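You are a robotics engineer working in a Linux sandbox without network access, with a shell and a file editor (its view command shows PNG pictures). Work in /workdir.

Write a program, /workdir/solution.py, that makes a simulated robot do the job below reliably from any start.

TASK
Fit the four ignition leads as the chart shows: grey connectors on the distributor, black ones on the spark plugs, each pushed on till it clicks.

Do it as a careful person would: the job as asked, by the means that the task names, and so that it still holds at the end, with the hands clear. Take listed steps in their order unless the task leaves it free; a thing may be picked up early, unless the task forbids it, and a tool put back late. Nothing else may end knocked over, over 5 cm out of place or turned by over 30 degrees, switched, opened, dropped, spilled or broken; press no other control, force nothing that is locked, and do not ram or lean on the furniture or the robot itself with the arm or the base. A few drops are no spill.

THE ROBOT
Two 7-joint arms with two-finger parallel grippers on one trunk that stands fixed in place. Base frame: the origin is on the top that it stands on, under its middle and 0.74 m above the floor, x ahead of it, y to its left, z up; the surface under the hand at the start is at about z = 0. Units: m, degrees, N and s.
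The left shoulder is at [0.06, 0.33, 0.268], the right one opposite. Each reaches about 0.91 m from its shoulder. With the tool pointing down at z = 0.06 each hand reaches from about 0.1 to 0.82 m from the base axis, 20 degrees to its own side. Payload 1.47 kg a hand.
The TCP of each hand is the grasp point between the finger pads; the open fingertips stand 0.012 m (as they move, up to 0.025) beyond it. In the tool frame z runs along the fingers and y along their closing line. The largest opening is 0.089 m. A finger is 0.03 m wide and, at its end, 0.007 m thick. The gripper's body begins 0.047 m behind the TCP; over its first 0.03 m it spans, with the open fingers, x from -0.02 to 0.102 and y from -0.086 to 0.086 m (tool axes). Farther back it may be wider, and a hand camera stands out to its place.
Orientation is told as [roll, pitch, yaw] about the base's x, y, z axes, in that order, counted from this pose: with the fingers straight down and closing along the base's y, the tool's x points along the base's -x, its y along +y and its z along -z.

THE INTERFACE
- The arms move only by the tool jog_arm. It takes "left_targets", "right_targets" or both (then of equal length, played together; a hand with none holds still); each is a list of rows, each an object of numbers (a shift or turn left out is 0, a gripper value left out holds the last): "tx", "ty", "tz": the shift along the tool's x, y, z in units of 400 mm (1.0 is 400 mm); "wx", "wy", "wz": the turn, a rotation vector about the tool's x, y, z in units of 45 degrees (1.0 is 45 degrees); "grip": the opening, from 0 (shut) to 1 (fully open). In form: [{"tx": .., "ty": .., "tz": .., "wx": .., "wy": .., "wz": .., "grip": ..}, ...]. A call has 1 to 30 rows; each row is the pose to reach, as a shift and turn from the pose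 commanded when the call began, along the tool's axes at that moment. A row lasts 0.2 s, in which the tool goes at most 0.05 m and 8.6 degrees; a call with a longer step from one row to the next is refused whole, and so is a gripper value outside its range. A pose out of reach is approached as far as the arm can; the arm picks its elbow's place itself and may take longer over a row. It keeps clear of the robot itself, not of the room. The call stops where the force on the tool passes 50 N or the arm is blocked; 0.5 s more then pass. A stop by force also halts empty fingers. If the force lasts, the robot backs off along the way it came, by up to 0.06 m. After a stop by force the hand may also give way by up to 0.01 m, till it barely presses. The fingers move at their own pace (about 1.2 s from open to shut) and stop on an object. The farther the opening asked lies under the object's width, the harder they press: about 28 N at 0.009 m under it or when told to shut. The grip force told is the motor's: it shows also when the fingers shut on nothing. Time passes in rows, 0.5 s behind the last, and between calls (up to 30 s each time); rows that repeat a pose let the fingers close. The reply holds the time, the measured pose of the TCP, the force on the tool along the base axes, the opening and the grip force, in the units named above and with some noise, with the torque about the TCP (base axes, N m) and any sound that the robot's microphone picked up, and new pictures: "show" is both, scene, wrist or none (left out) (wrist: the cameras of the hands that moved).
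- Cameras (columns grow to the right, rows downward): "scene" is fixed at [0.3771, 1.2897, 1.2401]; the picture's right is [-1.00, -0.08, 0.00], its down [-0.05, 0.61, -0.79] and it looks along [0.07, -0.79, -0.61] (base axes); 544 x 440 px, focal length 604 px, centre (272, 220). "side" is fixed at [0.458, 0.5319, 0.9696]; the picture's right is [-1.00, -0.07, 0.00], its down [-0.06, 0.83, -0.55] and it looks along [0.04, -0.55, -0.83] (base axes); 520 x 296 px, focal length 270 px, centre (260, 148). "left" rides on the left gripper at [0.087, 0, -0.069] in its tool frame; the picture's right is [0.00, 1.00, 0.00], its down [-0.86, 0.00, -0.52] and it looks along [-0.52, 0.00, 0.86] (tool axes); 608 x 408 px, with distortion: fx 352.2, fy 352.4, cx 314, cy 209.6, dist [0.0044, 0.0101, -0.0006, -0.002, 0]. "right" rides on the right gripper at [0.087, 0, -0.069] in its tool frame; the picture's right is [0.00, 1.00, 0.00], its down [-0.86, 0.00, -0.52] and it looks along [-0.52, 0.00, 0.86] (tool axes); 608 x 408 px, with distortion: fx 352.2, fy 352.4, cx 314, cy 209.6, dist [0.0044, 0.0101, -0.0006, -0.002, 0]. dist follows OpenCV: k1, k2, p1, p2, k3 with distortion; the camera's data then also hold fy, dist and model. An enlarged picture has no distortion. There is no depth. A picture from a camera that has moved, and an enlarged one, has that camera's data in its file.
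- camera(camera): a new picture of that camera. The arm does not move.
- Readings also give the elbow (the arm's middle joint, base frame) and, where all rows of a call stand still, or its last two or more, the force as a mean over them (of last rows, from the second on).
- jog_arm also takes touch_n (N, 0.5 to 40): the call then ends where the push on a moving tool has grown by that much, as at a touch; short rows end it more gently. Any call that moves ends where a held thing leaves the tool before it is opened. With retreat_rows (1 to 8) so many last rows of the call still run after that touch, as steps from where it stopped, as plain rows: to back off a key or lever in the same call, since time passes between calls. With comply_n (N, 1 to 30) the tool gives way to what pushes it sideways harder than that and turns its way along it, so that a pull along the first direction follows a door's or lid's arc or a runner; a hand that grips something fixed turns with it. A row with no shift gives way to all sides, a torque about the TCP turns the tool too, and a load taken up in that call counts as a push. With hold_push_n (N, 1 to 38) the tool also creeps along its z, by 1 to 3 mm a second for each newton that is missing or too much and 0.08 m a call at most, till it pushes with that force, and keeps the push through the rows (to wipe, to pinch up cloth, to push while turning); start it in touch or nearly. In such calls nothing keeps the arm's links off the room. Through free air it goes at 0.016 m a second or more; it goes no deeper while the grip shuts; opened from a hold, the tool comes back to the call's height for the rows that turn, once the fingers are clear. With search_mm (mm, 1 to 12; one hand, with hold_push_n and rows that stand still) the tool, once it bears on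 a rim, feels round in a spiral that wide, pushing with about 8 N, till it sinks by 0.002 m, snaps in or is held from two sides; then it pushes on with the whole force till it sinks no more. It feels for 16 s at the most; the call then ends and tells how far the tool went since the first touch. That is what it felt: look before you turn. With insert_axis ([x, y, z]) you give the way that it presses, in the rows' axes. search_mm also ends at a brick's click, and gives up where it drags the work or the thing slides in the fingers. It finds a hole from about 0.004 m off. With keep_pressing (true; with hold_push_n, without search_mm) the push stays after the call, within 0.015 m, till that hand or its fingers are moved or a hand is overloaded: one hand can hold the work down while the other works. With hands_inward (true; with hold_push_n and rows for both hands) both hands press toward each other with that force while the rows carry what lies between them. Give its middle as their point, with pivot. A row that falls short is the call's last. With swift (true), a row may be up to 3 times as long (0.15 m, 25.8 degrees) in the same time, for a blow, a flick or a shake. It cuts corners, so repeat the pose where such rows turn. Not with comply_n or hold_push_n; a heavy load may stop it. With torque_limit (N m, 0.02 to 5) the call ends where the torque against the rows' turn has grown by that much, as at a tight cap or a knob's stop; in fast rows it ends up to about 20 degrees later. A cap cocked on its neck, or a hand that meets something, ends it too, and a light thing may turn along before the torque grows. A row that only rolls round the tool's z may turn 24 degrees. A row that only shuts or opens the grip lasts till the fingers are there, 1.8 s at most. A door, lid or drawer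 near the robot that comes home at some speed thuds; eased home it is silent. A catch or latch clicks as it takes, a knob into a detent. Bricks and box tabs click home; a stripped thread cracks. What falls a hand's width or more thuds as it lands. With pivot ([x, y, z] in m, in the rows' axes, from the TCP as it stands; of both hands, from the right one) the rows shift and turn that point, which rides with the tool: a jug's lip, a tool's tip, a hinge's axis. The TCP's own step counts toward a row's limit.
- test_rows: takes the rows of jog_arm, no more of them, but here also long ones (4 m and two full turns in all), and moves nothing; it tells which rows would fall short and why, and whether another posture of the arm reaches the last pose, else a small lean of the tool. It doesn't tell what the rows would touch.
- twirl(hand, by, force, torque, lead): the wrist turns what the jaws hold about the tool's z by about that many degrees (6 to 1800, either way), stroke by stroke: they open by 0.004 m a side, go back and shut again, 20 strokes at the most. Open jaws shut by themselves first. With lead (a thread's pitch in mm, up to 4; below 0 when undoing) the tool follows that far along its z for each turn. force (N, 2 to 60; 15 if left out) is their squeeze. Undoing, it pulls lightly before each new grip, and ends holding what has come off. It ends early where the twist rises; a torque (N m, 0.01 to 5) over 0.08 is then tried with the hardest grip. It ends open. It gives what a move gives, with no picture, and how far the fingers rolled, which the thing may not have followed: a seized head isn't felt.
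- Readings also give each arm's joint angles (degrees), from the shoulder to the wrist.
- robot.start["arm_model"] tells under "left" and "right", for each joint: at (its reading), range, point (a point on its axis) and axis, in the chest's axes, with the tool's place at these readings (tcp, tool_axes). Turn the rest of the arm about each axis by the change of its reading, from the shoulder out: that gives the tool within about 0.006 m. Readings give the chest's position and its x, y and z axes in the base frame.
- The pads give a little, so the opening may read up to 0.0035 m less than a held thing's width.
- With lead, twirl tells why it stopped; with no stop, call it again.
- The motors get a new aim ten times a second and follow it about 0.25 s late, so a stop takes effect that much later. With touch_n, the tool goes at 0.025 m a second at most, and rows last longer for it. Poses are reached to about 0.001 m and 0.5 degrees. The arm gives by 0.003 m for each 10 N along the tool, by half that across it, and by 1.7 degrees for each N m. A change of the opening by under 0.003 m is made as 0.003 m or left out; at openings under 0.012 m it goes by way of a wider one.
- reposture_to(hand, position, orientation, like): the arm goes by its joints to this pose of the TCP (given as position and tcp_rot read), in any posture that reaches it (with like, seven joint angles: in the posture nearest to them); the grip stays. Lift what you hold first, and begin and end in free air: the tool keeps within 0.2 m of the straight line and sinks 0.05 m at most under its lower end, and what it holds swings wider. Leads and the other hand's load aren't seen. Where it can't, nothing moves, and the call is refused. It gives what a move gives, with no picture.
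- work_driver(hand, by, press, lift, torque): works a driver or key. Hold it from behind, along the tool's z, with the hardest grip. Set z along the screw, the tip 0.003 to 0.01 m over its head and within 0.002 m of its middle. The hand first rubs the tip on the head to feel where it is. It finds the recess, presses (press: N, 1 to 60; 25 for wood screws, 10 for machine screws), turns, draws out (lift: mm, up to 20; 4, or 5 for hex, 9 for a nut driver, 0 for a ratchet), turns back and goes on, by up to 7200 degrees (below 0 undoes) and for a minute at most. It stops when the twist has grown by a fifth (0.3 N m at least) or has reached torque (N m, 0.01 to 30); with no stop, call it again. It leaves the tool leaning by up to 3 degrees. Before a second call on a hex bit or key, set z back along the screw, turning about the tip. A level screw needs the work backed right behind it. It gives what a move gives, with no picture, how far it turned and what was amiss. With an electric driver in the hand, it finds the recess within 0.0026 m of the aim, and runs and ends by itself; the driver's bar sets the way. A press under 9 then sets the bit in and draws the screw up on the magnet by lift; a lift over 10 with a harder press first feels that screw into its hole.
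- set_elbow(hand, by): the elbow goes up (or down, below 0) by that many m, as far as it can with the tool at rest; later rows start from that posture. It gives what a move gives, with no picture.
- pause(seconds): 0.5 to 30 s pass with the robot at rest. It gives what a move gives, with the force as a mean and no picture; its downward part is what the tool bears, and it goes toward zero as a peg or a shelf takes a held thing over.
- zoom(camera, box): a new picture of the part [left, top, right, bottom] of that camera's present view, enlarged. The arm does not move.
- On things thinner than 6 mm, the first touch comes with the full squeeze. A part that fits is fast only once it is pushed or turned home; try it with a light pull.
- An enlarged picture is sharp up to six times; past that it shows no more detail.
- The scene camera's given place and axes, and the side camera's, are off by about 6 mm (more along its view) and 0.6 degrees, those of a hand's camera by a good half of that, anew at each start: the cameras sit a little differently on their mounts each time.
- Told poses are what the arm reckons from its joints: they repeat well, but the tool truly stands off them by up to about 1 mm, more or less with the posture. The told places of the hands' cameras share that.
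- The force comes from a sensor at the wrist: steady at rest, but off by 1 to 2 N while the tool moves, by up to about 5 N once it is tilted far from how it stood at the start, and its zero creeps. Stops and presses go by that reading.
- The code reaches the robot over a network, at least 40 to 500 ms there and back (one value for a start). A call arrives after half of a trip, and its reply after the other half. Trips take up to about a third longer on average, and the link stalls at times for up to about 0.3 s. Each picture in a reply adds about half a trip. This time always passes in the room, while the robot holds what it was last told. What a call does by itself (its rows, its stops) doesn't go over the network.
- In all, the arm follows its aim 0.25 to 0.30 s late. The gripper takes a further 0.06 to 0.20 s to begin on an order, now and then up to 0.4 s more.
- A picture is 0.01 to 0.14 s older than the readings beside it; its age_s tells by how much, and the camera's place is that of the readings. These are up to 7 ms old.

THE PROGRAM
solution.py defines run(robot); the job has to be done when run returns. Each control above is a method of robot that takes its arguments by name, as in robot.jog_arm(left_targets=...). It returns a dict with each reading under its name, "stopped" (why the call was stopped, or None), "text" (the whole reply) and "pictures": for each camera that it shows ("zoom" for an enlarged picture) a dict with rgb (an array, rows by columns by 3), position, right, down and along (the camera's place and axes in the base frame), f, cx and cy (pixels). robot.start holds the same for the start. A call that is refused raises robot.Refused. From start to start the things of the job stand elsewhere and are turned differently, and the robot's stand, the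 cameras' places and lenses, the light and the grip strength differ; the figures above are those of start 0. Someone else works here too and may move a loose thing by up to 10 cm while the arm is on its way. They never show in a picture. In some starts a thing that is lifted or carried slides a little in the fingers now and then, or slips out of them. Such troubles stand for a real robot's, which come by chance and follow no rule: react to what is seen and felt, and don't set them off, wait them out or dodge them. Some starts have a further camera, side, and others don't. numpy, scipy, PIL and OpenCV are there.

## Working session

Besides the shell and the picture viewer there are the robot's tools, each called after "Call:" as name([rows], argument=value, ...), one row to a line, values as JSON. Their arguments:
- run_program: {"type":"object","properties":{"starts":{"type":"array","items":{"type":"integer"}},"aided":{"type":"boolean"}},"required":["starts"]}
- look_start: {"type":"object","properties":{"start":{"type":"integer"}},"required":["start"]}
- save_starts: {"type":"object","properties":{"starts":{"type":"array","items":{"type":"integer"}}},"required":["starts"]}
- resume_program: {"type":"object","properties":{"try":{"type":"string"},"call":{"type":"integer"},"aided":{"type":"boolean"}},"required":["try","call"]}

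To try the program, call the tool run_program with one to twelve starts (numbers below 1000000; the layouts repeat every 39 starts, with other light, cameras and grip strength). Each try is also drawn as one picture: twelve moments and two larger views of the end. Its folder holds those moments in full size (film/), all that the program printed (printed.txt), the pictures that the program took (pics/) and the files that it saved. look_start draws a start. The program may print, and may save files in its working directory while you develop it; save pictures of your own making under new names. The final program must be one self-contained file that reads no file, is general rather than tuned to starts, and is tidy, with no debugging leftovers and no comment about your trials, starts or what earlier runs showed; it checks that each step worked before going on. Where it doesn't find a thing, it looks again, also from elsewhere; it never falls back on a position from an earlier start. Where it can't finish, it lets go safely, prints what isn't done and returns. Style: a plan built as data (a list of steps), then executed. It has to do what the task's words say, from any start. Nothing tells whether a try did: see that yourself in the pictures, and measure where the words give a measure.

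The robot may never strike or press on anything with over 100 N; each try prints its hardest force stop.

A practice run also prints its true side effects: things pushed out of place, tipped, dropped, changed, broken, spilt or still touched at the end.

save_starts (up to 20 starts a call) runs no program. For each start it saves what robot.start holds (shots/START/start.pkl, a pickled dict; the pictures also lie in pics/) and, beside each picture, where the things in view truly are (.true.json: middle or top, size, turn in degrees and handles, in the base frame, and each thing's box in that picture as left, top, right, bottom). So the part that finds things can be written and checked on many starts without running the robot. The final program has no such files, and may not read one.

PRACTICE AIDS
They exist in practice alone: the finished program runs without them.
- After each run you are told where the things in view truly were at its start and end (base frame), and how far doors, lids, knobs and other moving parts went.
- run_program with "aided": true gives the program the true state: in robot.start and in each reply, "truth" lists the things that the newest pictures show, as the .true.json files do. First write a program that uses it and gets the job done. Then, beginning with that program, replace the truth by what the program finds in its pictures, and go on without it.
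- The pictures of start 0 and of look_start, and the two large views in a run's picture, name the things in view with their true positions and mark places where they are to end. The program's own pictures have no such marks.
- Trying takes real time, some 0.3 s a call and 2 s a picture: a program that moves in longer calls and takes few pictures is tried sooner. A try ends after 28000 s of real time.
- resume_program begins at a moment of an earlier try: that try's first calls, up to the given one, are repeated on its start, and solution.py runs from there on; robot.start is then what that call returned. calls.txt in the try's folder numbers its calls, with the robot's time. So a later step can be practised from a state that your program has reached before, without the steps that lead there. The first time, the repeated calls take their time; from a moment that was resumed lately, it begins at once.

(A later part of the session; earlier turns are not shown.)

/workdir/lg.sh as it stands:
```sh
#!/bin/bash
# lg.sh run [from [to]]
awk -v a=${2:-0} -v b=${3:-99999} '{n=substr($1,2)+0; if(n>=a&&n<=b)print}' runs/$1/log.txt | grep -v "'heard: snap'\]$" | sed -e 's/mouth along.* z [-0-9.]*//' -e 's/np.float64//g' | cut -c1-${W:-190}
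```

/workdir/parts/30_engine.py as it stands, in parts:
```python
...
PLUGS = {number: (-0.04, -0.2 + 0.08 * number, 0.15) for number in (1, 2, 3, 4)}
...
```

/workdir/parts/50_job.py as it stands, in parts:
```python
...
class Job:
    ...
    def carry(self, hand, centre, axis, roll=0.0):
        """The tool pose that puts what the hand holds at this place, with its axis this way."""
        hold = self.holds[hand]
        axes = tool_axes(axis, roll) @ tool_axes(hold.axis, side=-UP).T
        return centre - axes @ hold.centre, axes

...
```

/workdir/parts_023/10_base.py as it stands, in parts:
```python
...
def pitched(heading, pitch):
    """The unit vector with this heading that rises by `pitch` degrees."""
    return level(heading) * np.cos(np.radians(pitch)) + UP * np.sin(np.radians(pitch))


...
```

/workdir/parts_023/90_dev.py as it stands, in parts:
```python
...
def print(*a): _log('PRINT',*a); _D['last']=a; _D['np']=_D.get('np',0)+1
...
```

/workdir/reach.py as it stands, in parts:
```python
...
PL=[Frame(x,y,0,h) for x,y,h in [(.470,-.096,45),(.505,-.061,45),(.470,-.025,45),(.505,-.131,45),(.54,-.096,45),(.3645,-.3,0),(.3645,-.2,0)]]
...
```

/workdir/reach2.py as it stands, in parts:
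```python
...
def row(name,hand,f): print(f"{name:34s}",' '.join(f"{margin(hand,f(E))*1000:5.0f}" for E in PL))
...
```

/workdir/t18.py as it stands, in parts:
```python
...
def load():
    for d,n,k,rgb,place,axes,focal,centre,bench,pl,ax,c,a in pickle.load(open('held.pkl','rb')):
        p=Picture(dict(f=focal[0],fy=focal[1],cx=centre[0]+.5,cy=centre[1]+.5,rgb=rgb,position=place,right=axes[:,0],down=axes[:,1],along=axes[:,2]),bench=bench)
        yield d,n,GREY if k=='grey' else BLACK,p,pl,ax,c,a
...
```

View /workdir/v/a.png

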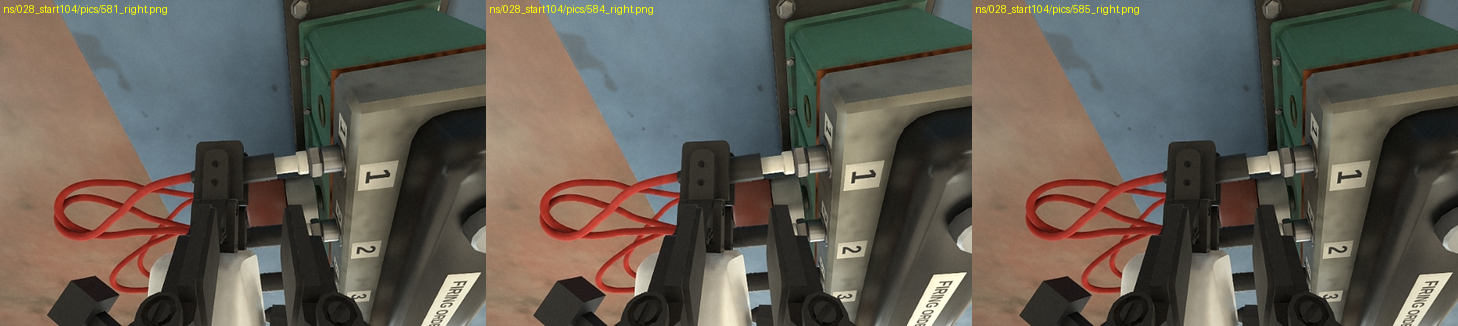

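```bash
cd /workdir && cat reach2.py
```

```text
from reach import *
SH={'left':np.array([.06,.33,.268]),'right':np.array([.06,-.33,.268])}
A=ARMS['right']; print(np.linalg.norm(A.point[3]-A.point[1]),np.linalg.norm(A.point[5]-A.point[3]))
def margin(hand,pose):
    z=pose[1][:,2]; F=pose[0]-.2467*z; d=SH[hand]-F; e=unit(d-z*(d@z)); return .6445-np.linalg.norm(F+.076*e-SH[hand])
def row(name,hand,f): print(f"{name:34s}",' '.join(f"{margin(hand,f(E))*1000:5.0f}" for E in PL))
if __name__=='__main__':
    row('old front r2','right',lambda E:carry('grey',E(.04,.05,.27),E.n,10))
    row('old tower 2 top','right',lambda E:carry('grey',E(.045,-.028,.25),E.n,12))
    row('old plug 3 top','left',lambda E:carry('black',E(.04,.04,.23),E.n,0))
    row('front r2','right',lambda E:carry('grey',E(.03,.05,.23),pitched(E.heading,15),5))
    for k,ro in((4,0),(3,0),(2,12),(1,0)):
        _,u,z=TOWERS[k]
        row(f'tower {k} top','right',lambda E:carry('grey',E(.04,u,.2),pitched(E.heading,10),ro))
        row(f'tower {k}','right',lambda E:carry('grey',E(.04,u,z),E.n,ro))
    for k,ros in((4,(0,-10)),(3,(0,-10,-20)),(2,(-15,-25,-30)),(1,(-30,-35,-40))):
        _,u,z=PLUGS[k]
        for ro in ros:
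            row(f'plug {k} {ro} top','left',lambda E:carry('black',E(.012,u,.19),pitched(E.heading,5),ro))
            row(f'plug {k} {ro}','left',lambda E:carry('black',E(.002,u,z),E.n,ro))
    for h in SURVEYS:
        for t,he,el,ro in SURVEYS[h]: row(f'survey {h} {he}',h,lambda E:look_pose(E(t),.26,E.heading+he,el,ro)); print('    z',look_pose(PL[0](t),.26,45+he,el,ro)[0][2])
    for (n,u),el,ro in OVERVIEWS: row(f'over {n} {u}','right',lambda E:look_pose(E(n,u,0),.42,E.heading,el,ro)); print('    ',PL[0].local(look_pose(PL[0](n,u,0),.42,45,el,ro)[0]))
    row('home r','right',lambda E:(E(-.05,-.25,.33),tool_axes(E.n)))
    row('home r','right',lambda E:(E(-.1,-.2,.36),tool_axes(E.n)))
```

```bash
cd /workdir && cat > t26.py <<'EOF'
from reach2 import *
print([ (tuple(E.origin[:2].round(3)),round(E.heading)) for E in PL])
import inspect; print(inspect.getsource(carry))
for ro in (-15,-20,-24,-27,-30,-33,-36):
    _,u,z=PLUGS[1]
    row(f'plug 1 {ro} top','left',lambda E:carry('black',E(.012,u,.19),pitched(E.heading,5),ro))
    row(f'plug 1 {ro} top low','left',lambda E:carry('black',E(.012,u+.02,.17),pitched(E.heading,0),ro))
    row(f'plug 1 {ro}','left',lambda E:carry('black',E(.004,u,z),E.n,ro))
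EOF
python t26.py
```

```text
0.2976726725784548 0.35120274771134696
[((np.float64(0.47), np.float64(-0.096)), 45), ((np.float64(0.505), np.float64(-0.061)), 45), ((np.float64(0.47), np.float64(-0.025)), 45), ((np.float64(0.505), np.float64(-0.131)), 45), ((np.float64(0.54), np.float64(-0.096)), 45), ((np.float64(0.364), np.float64(-0.3)), 0), ((np.float64(0.364), np.float64(-0.2)), 0)]
def carry(kind,centre,axis,roll=0):
    hold=HOLD[kind]; axes=tool_axes(axis,roll)@tool_axes(hold.axis,side=-UP).T
    return centre-axes@hold.centre,axes

plug 1 -15 top                        53    50    98     5     2   -59    27
plug 1 -15 top low                    77    72   120    28    24   -47    38
plug 1 -15                            62    58   106    13     9   -57    29
plug 1 -20 top                        75    71   120    26    23   -40    46
plug 1 -20 top low                    98    93   142    50    45   -28    56
plug 1 -20                            83    79   127    34    30   -38    48
plug 1 -24 top                        91    88   136    43    40   -25    60
plug 1 -24 top low                   115   110   158    66    61   -13    71
plug 1 -24                            99    95   144    50    46   -23    62
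plug 1 -27 top                       103   100   148    55    52   -15    71
plug 1 -27 top low                   127   121   170    78    73    -2    81
plug 1 -27                           110   106   155    61    58   -13    73
plug 1 -30 top                       115   111   160    66    63    -4    81
plug 1 -30 top low                   138   133   182    89    84     8    92
plug 1 -30                           121   117   166    72    68    -3    83
plug 1 -33 top                       126   122   171    77    74     6    90
plug 1 -33 top low                   149   144   192   100    95    18   101
plug 1 -33                           132   128   177    83    79     7    92
plug 1 -36 top                       136   133   182    88    84    15   100
plug 1 -36 top low                   159   154   203   110   105    27   110
plug 1 -36                           142   137   187    92    88    16   101
```

```bash
cd /workdir && W=330 ./lg.sh 026_start39 390 530 | cut -c1-300; W=300 ./lg.sh 026_start88 255 345; python - <<'EOF'
import json
E=json.load(open('/workdir/engines.json')); print(type(E)); 
try:
    for k,v in (E.items() if isinstance(E,dict) else enumerate(E)):
        if abs(v[-1])<25 or abs(v[-1])>335: print(k,v)
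except Exception as e: print(e,str(E)[:300])
EOF
```

```text
[391 709s] let go left
[397 720s] REFUSED reposture_to it found no way there; nothing moved
[398 721s]     jog_arm None ['right hand out of reach, approached as far as the arm can: row 4 (row 4: the arm is stretched; short by 0.019 m and 0.0 degrees)'] [3.4, 54.3, 1.0, 21.7, -0.5, 103.5, -41.3] [-99.9, -9.2, -1.9, 106.8, -0.4, 82.7, -2.1]
[399 722s]     jog_arm None ['right hand out of reach, approached as far as the arm can: row 1 (row 1: the arm is stretched; short by 0.025 m and 0.0 degrees)'] [3.4, 54.0, 1.0, 22.5, -0.5, 103.0, -41.4] [-99.9, -9.2, -1.9, 106.8, -0.4, 82.7, -2.1]
[401 725s]     jog_arm None ['right hand out of reach, approached as far as the arm can: row 5 (row 5: the arm is stretched; short by 0.016 m and 3.0 degrees)'] [-18.1, 56.3, 10.7, 24.0, 15.1, 98.6, -52.3] [-99.9, -9.2, -1.9, 106.8, -0.4, 82.7, -2.1]
[404 728s] scan [-0.1  -0.35  0.  ] grey 0.87 at [-0.171 -0.426  0.009] err 1.0mm 0.1deg | black 1.02 at [-0.175 -0.368  0.008] err 1.6mm 0.5deg
[405 728s] REFUSED reposture_to it found no way there; nothing moved
[406 736s]     jog_arm None ['right hand out of reach, approached as far as the arm can: row 5 (row 5: the arm is stretched; short by 0.027 m and 5.0 degrees)'] [-9.9, 50.8, 13.8, 31.6, -8.7, 93.0, -47.9] [-99.9, -9.3, -1.9, 106.8, -0.4, 82.6, -1.6]
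[407 737s]     jog_arm None ['right hand out of reach, approached as far as the arm can: row 1 (row 1: the arm is stretched; short by 0.029 m and 5.0 degrees)'] [-8.3, 54.2, 11.2, 25.1, -7.2, 96.3, -48.7] [-99.9, -9.3, -2.0, 106.8, -0.4, 82.6, -1.6]
[409 738s]     jog_arm None ['right hand out of reach, approached as far as the arm can: row 1 (row 1: the arm is stretched; short by 0.01 m and 2.0 degrees)'] [-10.9, 56.4, 12.5, 21.3, -5.2, 97.8, -50.3] [-99.9, -9.3, -1.9, 106.8, -0.4, 82.6, -1.6]
[412 740s] scan [-0.17 -0.43  0.01] grey 0.89 at [-0.171 -0.425  0.009] err 1.1mm 0.1deg | black 1.01 at [-0.175 -0.368  0.008] err 1.6mm 0.4deg
[413 740s] grasp 3 50 (0.63, 'right', -10, 0.034, True, 'grey connector 0.89 at [-0.171 -0.425  0.009] err 1.1mm 0.1deg ')
[415 749s] REFUSED reposture_to it found no way there; nothing moved
[416 751s]     jog_arm None ['right hand out of reach, approached as far as the arm can: row 7 (row 7: the arm is stretched; short by 0.005 m and 3.0 degrees)'] [-4.1, 52.7, 3.5, 27.6, -22.2, 105.0, -45.5] [-99.9, -9.3, -2.0, 106.8, -0.4, 82.6, -1.6]
[419 756s] confirm grey connector 0.66 at [-0.172 -0.425  0.009] err 2.4mm 0.9deg 
[421 763s] pick TROUBLE the fingers met something on their way down
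[421 763s] PRINT grey connector on tower 1: the fingers met something on their way down
[423 767s]     jog_arm None ['right hand out of reach, approached as far as the arm can: row 7 (row 7: the arm is stretched; short by 0.031 m and 0.0 degrees)'] [-2.8, 59.7, 2.0, 20.3, -23.2, 107.5, -45.1] [-99.8, -9.3, -2.0, 106.8, -0.4, 82.6, -1.5]
[424 767s] REFUSED reposture_to it found no way there; nothing moved
[425 768s]     jog_arm None ['right hand out of reach, approached as far as the arm can: row 1 (row 1: the arm is stretched; short by 0.029 m and 5.0 degrees)'] [-2.4, 60.3, 0.5, 19.1, -21.8, 108.0, -45.5] [-99.8, -9.3, -2.0, 106.8, -0.4, 82.6, -1.5]
[426 769s]     jog_arm None ['right hand out of reach, approached as far as the arm can: row 1 (row 1: the arm is stretched; short by 0.028 m and 5.0 degrees)'] [-2.5, 59.7, 0.8, 19.9, -21.3, 107.5, -45.2] [-99.8, -9.3, -2.0, 106.8, -0.4, 82.6, -1.5]
[431 774s] scan [-0.1  -0.35  0.  ] grey 0.86 at [-0.171 -0.425  0.009] err 0.9mm 0.2deg | black 1.01 at [-0.175 -0.368  0.008] err 1.6mm 0.5deg
[432 774s] REFUSED reposture_to it found no way there; nothing moved
[433 781s]     jog_arm None ['right hand out of reach, approached as far as the arm can: row 5 (row 5: the arm is stretched; short by 0.016 m and 2.0 degrees)'] [-9.1, 51.4, 10.6, 31.2, -8.5, 90.3, -29.4] [-99.8, -9.3, -2.0, 106.8, -0.4, 82.6, -1.5]
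[434 782s]     jog_arm None ['right hand out of reach, approached as far as the arm can: row 1 (row 1: the arm is stretched; short by 0.024 m and 3.0 degrees)'] [-8.6, 53.3, 10.4, 27.5, -8.5, 92.1, -29.6] [-99.8, -9.3, -2.0, 106.8, -0.4, 82.6, -1.5]
[439 786s] scan [-0.17 -0.43  0.01] grey 0.89 at [-0.171 -0.425  0.009] err 0.8mm 0.4deg | black 1.00 at [-0.175 -0.368  0.008] err 1.6mm 0.5deg
[440 786s]     test_rows None ['right hand would fall short: row 1, 2 (row 1: the arm is stretched; short by 0.015 m and 6.0 degrees']
[441 786s]     test_rows None ['right hand would fall short: row 1, 2, 3 (row 1: the arm is stretched; short by 0.032 m and 14.0 deg']
[442 786s] grasp 3 71 (2.63, 'right', -10, 0.034, True, 'grey connector 0.89 at [-0.171 -0.425  0.009] err 0.8mm 0.4deg ')
[444 795s] REFUSED reposture_to it found no way there; nothing moved
[445 797s]     jog_arm None ['right hand out of reach, approached as far as the arm can: row 7 (row 7: the arm is stretched; short by 0.006 m and 3.0 degrees)'] [-2.5, 56.7, -1.4, 20.6, -18.8, 107.8, -45.4] [-99.8, -9.2, -2.1, 106.8, -0.5, 82.6, -1.5]
[448 802s] confirm grey connector 0.65 at [-0.172 -0.426  0.009] err 2.5mm 0.6deg 
[450 809s] pick TROUBLE the fingers met something on their way down
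[450 809s] PRINT grey connector on tower 1: the fingers met something on their way down
[452 812s]     jog_arm None ['right hand out of reach, approached as far as the arm can: row 6 (row 6: the arm is stretched; short by 0.004 m and 0.0 degrees)'] [-2.4, 60.9, -0.5, 18.5, -21.0, 107.9, -45.7] [-99.7, -9.2, -2.1, 106.8, -0.5, 82.6, -1.5]
[453 812s] REFUSED reposture_to it found no way there; nothing moved
[454 814s]     jog_arm None ['right hand out of reach, approached as far as the arm can: row 5 (row 5: the arm is stretched; short by 0.022 m and 4.0 degrees)'] [2.4, 55.0, 3.7, 23.7, -8.7, 102.8, -55.1] [-99.7, -9.3, -2.1, 106.9, -0.5, 82.6, -1.5]
[455 815s]     jog_arm None ['right hand out of reach, approached as far as the arm can: row 2 (row 2: the arm is stretched; short by 0.018 m and 3.0 degrees)'] [3.1, 56.4, 5.7, 21.8, -6.3, 101.9, -57.5] [-99.7, -9.3, -2.1, 106.9, -0.5, 82.6, -1.5]
[457 816s]     jog_arm None ['right hand out of reach, approached as far as the arm can: row 1 (row 1: the arm is stretched; short by 0.018 m and 4.0 degrees)'] [1.9, 56.4, 6.4, 21.8, -5.4, 102.0, -58.1] [-99.7, -9.3, -2.1, 106.9, -0.5, 82.6, -1.5]
[460 818s] scan [-0.1  -0.35  0.  ] grey 0.86 at [-0.171 -0.426  0.009] err 1.6mm 0.5deg | black 1.03 at [-0.176 -0.369  0.008] err 1.6mm 0.5deg
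[461 818s] REFUSED reposture_to it found no way there; nothing moved
[462 829s]     jog_arm None ['right hand out of reach, approached as far as the arm can: row 4 (row 4: the arm is stretched; short by 0.007 m and 1.0 degrees)'] [-4.6, 53.1, -0.4, 25.7, 2.1, 99.7, -69.7] [-99.7, -9.3, -2.2, 106.9, -0.5, 82.6, -1.5]
[463 831s]     jog_arm None ['right hand out of reach, approached as far as the arm can: row 1 (row 1: the arm is stretched; short by 0.012 m and 1.0 degrees)'] [-4.7, 53.0, 0.0, 26.6, 1.7, 99.3, -69.7] [-99.7, -9.3, -2.2, 106.9, -0.5, 82.6, -1.5]
[465 832s]     jog_arm None ['right hand out of reach, approached as far as the arm can: row 1 (row 1: the arm is stretched; short by 0.031 m and 6.0 degrees)'] [-5.2, 53.9, 0.2, 25.1, 2.1, 100.0, -69.9] [-99.6, -9.3, -2.2, 106.9, -0.5, 82.6, -1.5]
[468 834s] scan [-0.17 -0.43  0.01] grey 0.86 at [-0.171 -0.426  0.009] err 1.1mm 0.2deg | black 1.02 at [-0.176 -0.368  0.008] err 1.6mm 0.3deg
[468 834s] grasp 3 19 4.6
[469 834s] grasp 7 18 (4.63, 'right', -10, 0.034, True, 'grey connector 0.86 at [-0.171 -0.426  0.009] err 1.1mm 0.2deg ')
[471 843s] REFUSED reposture_to it found no way there; nothing moved
[472 846s]     jog_arm None ['right hand out of reach, approached as far as the arm can: row 8 (row 8: the arm is stretched; short by 0.006 m and 3.0 degrees)'] [-1.6, 53.3, -5.3, 26.8, -15.9, 105.0, -48.4] [-99.6, -9.3, -2.2, 106.9, -0.5, 82.6, -1.5]
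[475 851s] confirm grey connector 0.68 at [-0.172 -0.425  0.009] err 2.4mm 1.2deg 
[477 858s] pick TROUBLE the fingers met something on their way down
[477 858s] PRINT grey connector on tower 1: the fingers met something on their way down
[477 858s] laid down
[479 862s]     jog_arm None ['right hand out of reach, approached as far as the arm can: row 7 (row 7: the arm is stretched; short by 0.028 m and 0.0 degrees)'] [-1.2, 59.5, -7.1, 20.5, -15.1, 106.7, -47.2] [-99.6, -9.3, -2.2, 106.8, -0.5, 82.6, -1.5]
[480 862s] REFUSED reposture_to it found no way there; nothing moved
[481 862s]     jog_arm None ['right hand out of reach, approached as far as the arm can: row 1 (row 1: the arm is stretched; short by 0.024 m and 3.0 degrees)'] [-0.6, 58.2, -6.9, 22.4, -14.3, 105.9, -46.7] [-99.6, -9.3, -2.2, 106.9, -0.5, 82.6, -1.5]
[482 864s]     jog_arm None ['right hand out of reach, approached as far as the arm can: row 1 (row 1: the arm is stretched; short by 0.022 m and 3.0 degrees)'] [0.5, 57.1, -10.0, 24.3, -10.1, 104.7, -47.0] [-99.6, -9.3, -2.2, 106.9, -0.5, 82.6, -1.5]
[484 865s]     jog_arm None ['right hand out of reach, approached as far as the arm can: row 5 (row 5: the arm is stretched; short by 0.008 m and 7.0 degrees)'] [-12.9, 53.3, 6.1, 27.5, 2.5, 99.1, -50.1] [-99.6, -9.3, -2.2, 106.9, -0.5, 82.6, -1.5]
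[487 868s] scan [-0.1  -0.35  0.  ] grey 0.86 at [-0.171 -0.425  0.009] err 0.8mm 0.3deg | black 1.02 at [-0.175 -0.368  0.008] err 1.6mm 0.6deg
[488 868s] REFUSED reposture_to it found no way there; nothing moved
[489 878s]     jog_arm None ['right hand out of reach, approached as far as the arm can: row 5 (row 5: the arm is stretched; short by 0.027 m and 5.0 degrees)'] [-7.5, 51.6, 6.9, 29.8, -3.2, 93.8, -49.4] [-99.6, -9.3, -2.2, 106.9, -0.5, 82.6, -1.5]
[490 878s]     jog_arm None ['right hand out of reach, approached as far as the arm can: row 1 (row 1: the arm is stretched; short by 0.029 m and 4.0 degrees)'] [-6.9, 56.3, 6.4, 21.2, -3.2, 97.8, -49.6] [-99.6, -9.3, -2.2, 106.9, -0.5, 82.6, -1.5]
[492 880s]     jog_arm None ['right hand out of reach, approached as far as the arm can: row 1 (row 1: the arm is stretched; short by 0.01 m and 2.0 degrees)'] [-10.1, 52.9, 6.3, 27.6, 0.4, 95.0, -51.3] [-99.5, -9.3, -2.2, 106.9, -0.5, 82.6, -1.5]
[495 882s] scan [-0.17 -0.43  0.01] grey 0.88 at [-0.171 -0.425  0.009] err 1.2mm 0.2deg | black 1.02 at [-0.175 -0.368  0.008] err 1.7mm 0.6deg
[495 882s] grasp 3 51 3.8
[496 882s] grasp 7 50 (3.78, 'right', -10, 0.021, True, 'cable 1.00 at [-0.126 -0.43   0.008]')
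[501 899s] confirm cable 0.80 at [-0.126 -0.429  0.008]
[503 906s] closed right hold [ 0.95  -0.    19.997] pitch -0.2 w 0.006
[511 934s] presented right [58.8, 1.5, 24.2, 85.7, -20.9, 93.9, 91.7]
[520 947s] hanging black connector 1.00 at [-0.05   0.3    0.207] err 1.7mm 37.7deg  off [-42.017 -42.538 -12.543] axis [0.427 0.022 0.904]
[527 965s] hanging black connector 0.99 at [0.009 0.299 0.218] err 2.6mm 36.3deg  off [-0.001 -1.294 -2.259] axis [ 0.424 -0.008  0.906]
[530 974s] confirm black connector 1.01 at [0.009 0.3   0.218] err 2.8mm 36.1deg 
[266 512s] scan [-0.13  0.32  0.  ] 
[268 514s] REFUSED reposture_to it found no way there; nothing moved
[269 520s]     jog_arm None ['right hand out of reach, approached as far as the arm can: row 22 (row 22: the arm is stretched; short by 0.012 m and 0.0 degrees)'] [10.7, 55.9, -20.6, 21.7, 18.3, 102.5, -42.3] [-98.6, -9.4, -3.1, 107.0, -0.6, 82.5, -1.5]
[270 521s]     jog_arm None ['right hand out of reach, approached as far as the arm can: row 1 (row 1: the arm is stretched; short by 0.01 m and 0.0 degrees)'] [10.1, 57.0, -20.5, 20.8, 18.5, 102.3, -42.5] [-98.6, -9.4, -3.1, 107.0, -0.6, 82.4, -1.5]
[275 526s] scan [-0.1  -0.35  0.  ] grey 0.83 at [-0.052 -0.438  0.01 ] err 2.3mm 0.8deg | grey 0.82 at [-0.058 -0.255  0.015] err 3.7mm 1.9deg | black 1.06 at [-0.095 -0.4    0.009] err 3.0mm 0.2deg | black 0.82 at [-0.071 -0.229  0.009] err 2.4mm 9.7deg
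[277 537s] REFUSED reposture_to it found no way there; nothing moved
[278 540s]     jog_arm None ['right hand out of reach, approached as far as the arm can: row 6 (row 6: the arm is stretched; short by 0.034 m and 4.0 degrees)'] [5.7, 55.8, -13.5, 23.4, 13.6, 93.4, -45.3] [-98.6, -9.4, -3.1, 107.0, -0.6, 82.4, -1.4]
[279 540s]     jog_arm None ['right hand out of reach, approached as far as the arm can: row 1 (row 1: the arm is stretched; short by 0.034 m and 4.0 degrees)'] [5.7, 55.8, -13.5, 23.5, 13.6, 93.4, -45.3] [-98.6, -9.4, -3.1, 107.0, -0.6, 82.4, -1.4]
[281 542s]     jog_arm None ['right hand out of reach, approached as far as the arm can: row 1 (row 1: the arm is stretched; short by 0.03 m and 5.0 degrees)'] [4.2, 53.6, -7.7, 27.2, 9.0, 91.6, -44.9] [-98.6, -9.4, -3.1, 107.0, -0.6, 82.4, -1.4]
[284 544s] scan [-0.05 -0.44  0.01] grey 0.83 at [-0.052 -0.438  0.01 ] err 2.1mm 0.4deg | black 1.06 at [-0.095 -0.4    0.009] err 3.0mm 0.1deg
[285 544s]     test_rows None ['right hand would fall short: row 1 (row 1: the arm is stretched; short by 0.006 m and 3.0 degrees; a']
[286 544s]     test_rows None ['right hand would fall short: row 1, 2, 3 (row 1: the arm is stretched; short by 0.037 m and 21.0 deg']
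[287 544s] grasp 3 63 (0.63, 'right', -10, 0.034, True, 'grey connector 0.83 at [-0.052 -0.438  0.01 ] err 2.1mm 0.4deg ')
[293 564s] confirm grey connector 0.58 at [-0.052 -0.438  0.01 ] err 1.9mm 2.4deg 
[295 571s] pick TROUBLE the fingers met something on their way down
[295 571s] PRINT grey connector on tower 2: the fingers met something on their way down
[298 575s] REFUSED reposture_to it found no way there; nothing moved
[299 577s]     jog_arm None ['right hand out of reach, approached as far as the arm can: row 3 (row 3: the arm is stretched; short by 0.007 m and 7.0 degrees)'] [8.7, 61.1, -15.8, 14.1, -3.5, 101.9, -67.9] [-98.5, -9.4, -3.2, 107.0, -0.6, 82.4, -1.4]
[300 578s]     jog_arm None ['right hand out of reach, approached as far as the arm can: row 1 (row 1: the arm is stretched; short by 0.005 m and 3.0 degrees)'] [9.1, 59.1, -15.6, 17.8, -2.8, 100.9, -64.6] [-98.5, -9.4, -3.2, 107.0, -0.6, 82.4, -1.4]
[305 585s] scan [-0.1  -0.35  0.  ] grey 0.83 at [-0.059 -0.255  0.014] err 2.5mm 0.2deg | grey 0.81 at [-0.052 -0.438  0.01 ] err 1.9mm 0.8deg | black 1.03 at [-0.095 -0.4    0.009] err 2.6mm 0.2deg | black 0.86 at [-0.07  -0.229  0.009] err 2.8mm 9.7deg
[313 605s] scan [-0.06 -0.26  0.01] grey 0.83 at [-0.058 -0.255  0.015] err 3.3mm 3.5deg | black 0.82 at [-0.071 -0.229  0.009] err 2.6mm 9.5deg | black 0.70 at [-0.088 -0.395  0.009] err 9.2mm 1.0deg
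[313 605s] grasp 3 81 4.3
[315 615s] REFUSED reposture_to it found no way there; nothing moved
[316 618s]     jog_arm None ['right hand out of reach, approached as far as the arm can: row 7 (row 7: the arm is stretched; short by 0.029 m and 2.0 degrees)'] [2.7, 56.4, 10.1, 22.4, -10.1, 92.7, -19.5] [-98.4, -9.4, -3.2, 107.0, -0.6, 82.4, -1.4]
[317 619s]     jog_arm None ['right hand out of reach, approached as far as the arm can: row 1 (row 1: the arm is stretched; short by 0.032 m and 3.0 degrees)'] [2.7, 56.3, 10.1, 22.5, -10.1, 92.6, -19.5] [-98.4, -9.4, -3.2, 107.0, -0.6, 82.4, -1.4]
[319 621s]     jog_arm None ['right hand out of reach, approached as far as the arm can: row 5 (row 5: the arm is stretched; short by 0.021 m and 3.0 degrees)'] [-16.7, 58.4, 14.7, 22.5, 8.4, 88.7, -32.8] [-98.4, -9.4, -3.2, 107.0, -0.6, 82.4, -1.4]
[322 624s] scan [-0.05 -0.44  0.01] grey 0.84 at [-0.052 -0.438  0.01 ] err 1.8mm 0.3deg | black 1.05 at [-0.095 -0.4    0.009] err 2.7mm 0.4deg
[323 624s]     test_rows None ['right hand would fall short: row 1 (row 1: the arm is stretched; short by 0.007 m and 5.0 degrees; a']
[324 624s]     test_rows None ['right hand would fall short: row 1, 2, 3 (row 1: the arm is stretched; short by 0.038 m and 27.0 deg']
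[324 624s] grasp 3 130 3.4
[325 624s] grasp 7 129 (3.39, 'right', 0, 0.021, True, 'cable 1.00 at [-0.017 -0.411  0.009]')
[328 637s] REFUSED reposture_to it found no way there; nothing moved
[329 640s]     jog_arm None ['right hand out of reach, approached as far as the arm can: row 8 (row 8: the arm is stretched; short by 0.005 m and 6.0 degrees)'] [-2.5, 54.0, 18.9, 26.0, -18.1, 96.6, -64.5] [-98.4, -9.4, -3.3, 107.0, -0.6, 82.4, -1.4]
[332 645s] confirm cable 0.80 at [-0.017 -0.41   0.009]
[334 652s] closed right hold [-0.041  0.    17.657] pitch -0.3 w 0.0057
[342 683s] presented right [78.1, 7.9, 9.9, 78.0, -21.5, 96.7, 95.8]
<class 'dict'>
4 [0.3713806938456799, -0.3060399239171619, 0.03819718634204605]
6 [0.3573784710241238, -0.30892661746447964, 1.451493080998091]
32 [0.36435224369096914, -0.20144722509142815, 0.42016904976259184]
33 [0.3516341655406736, -0.2938305446178937, 1.451493080998091]
```

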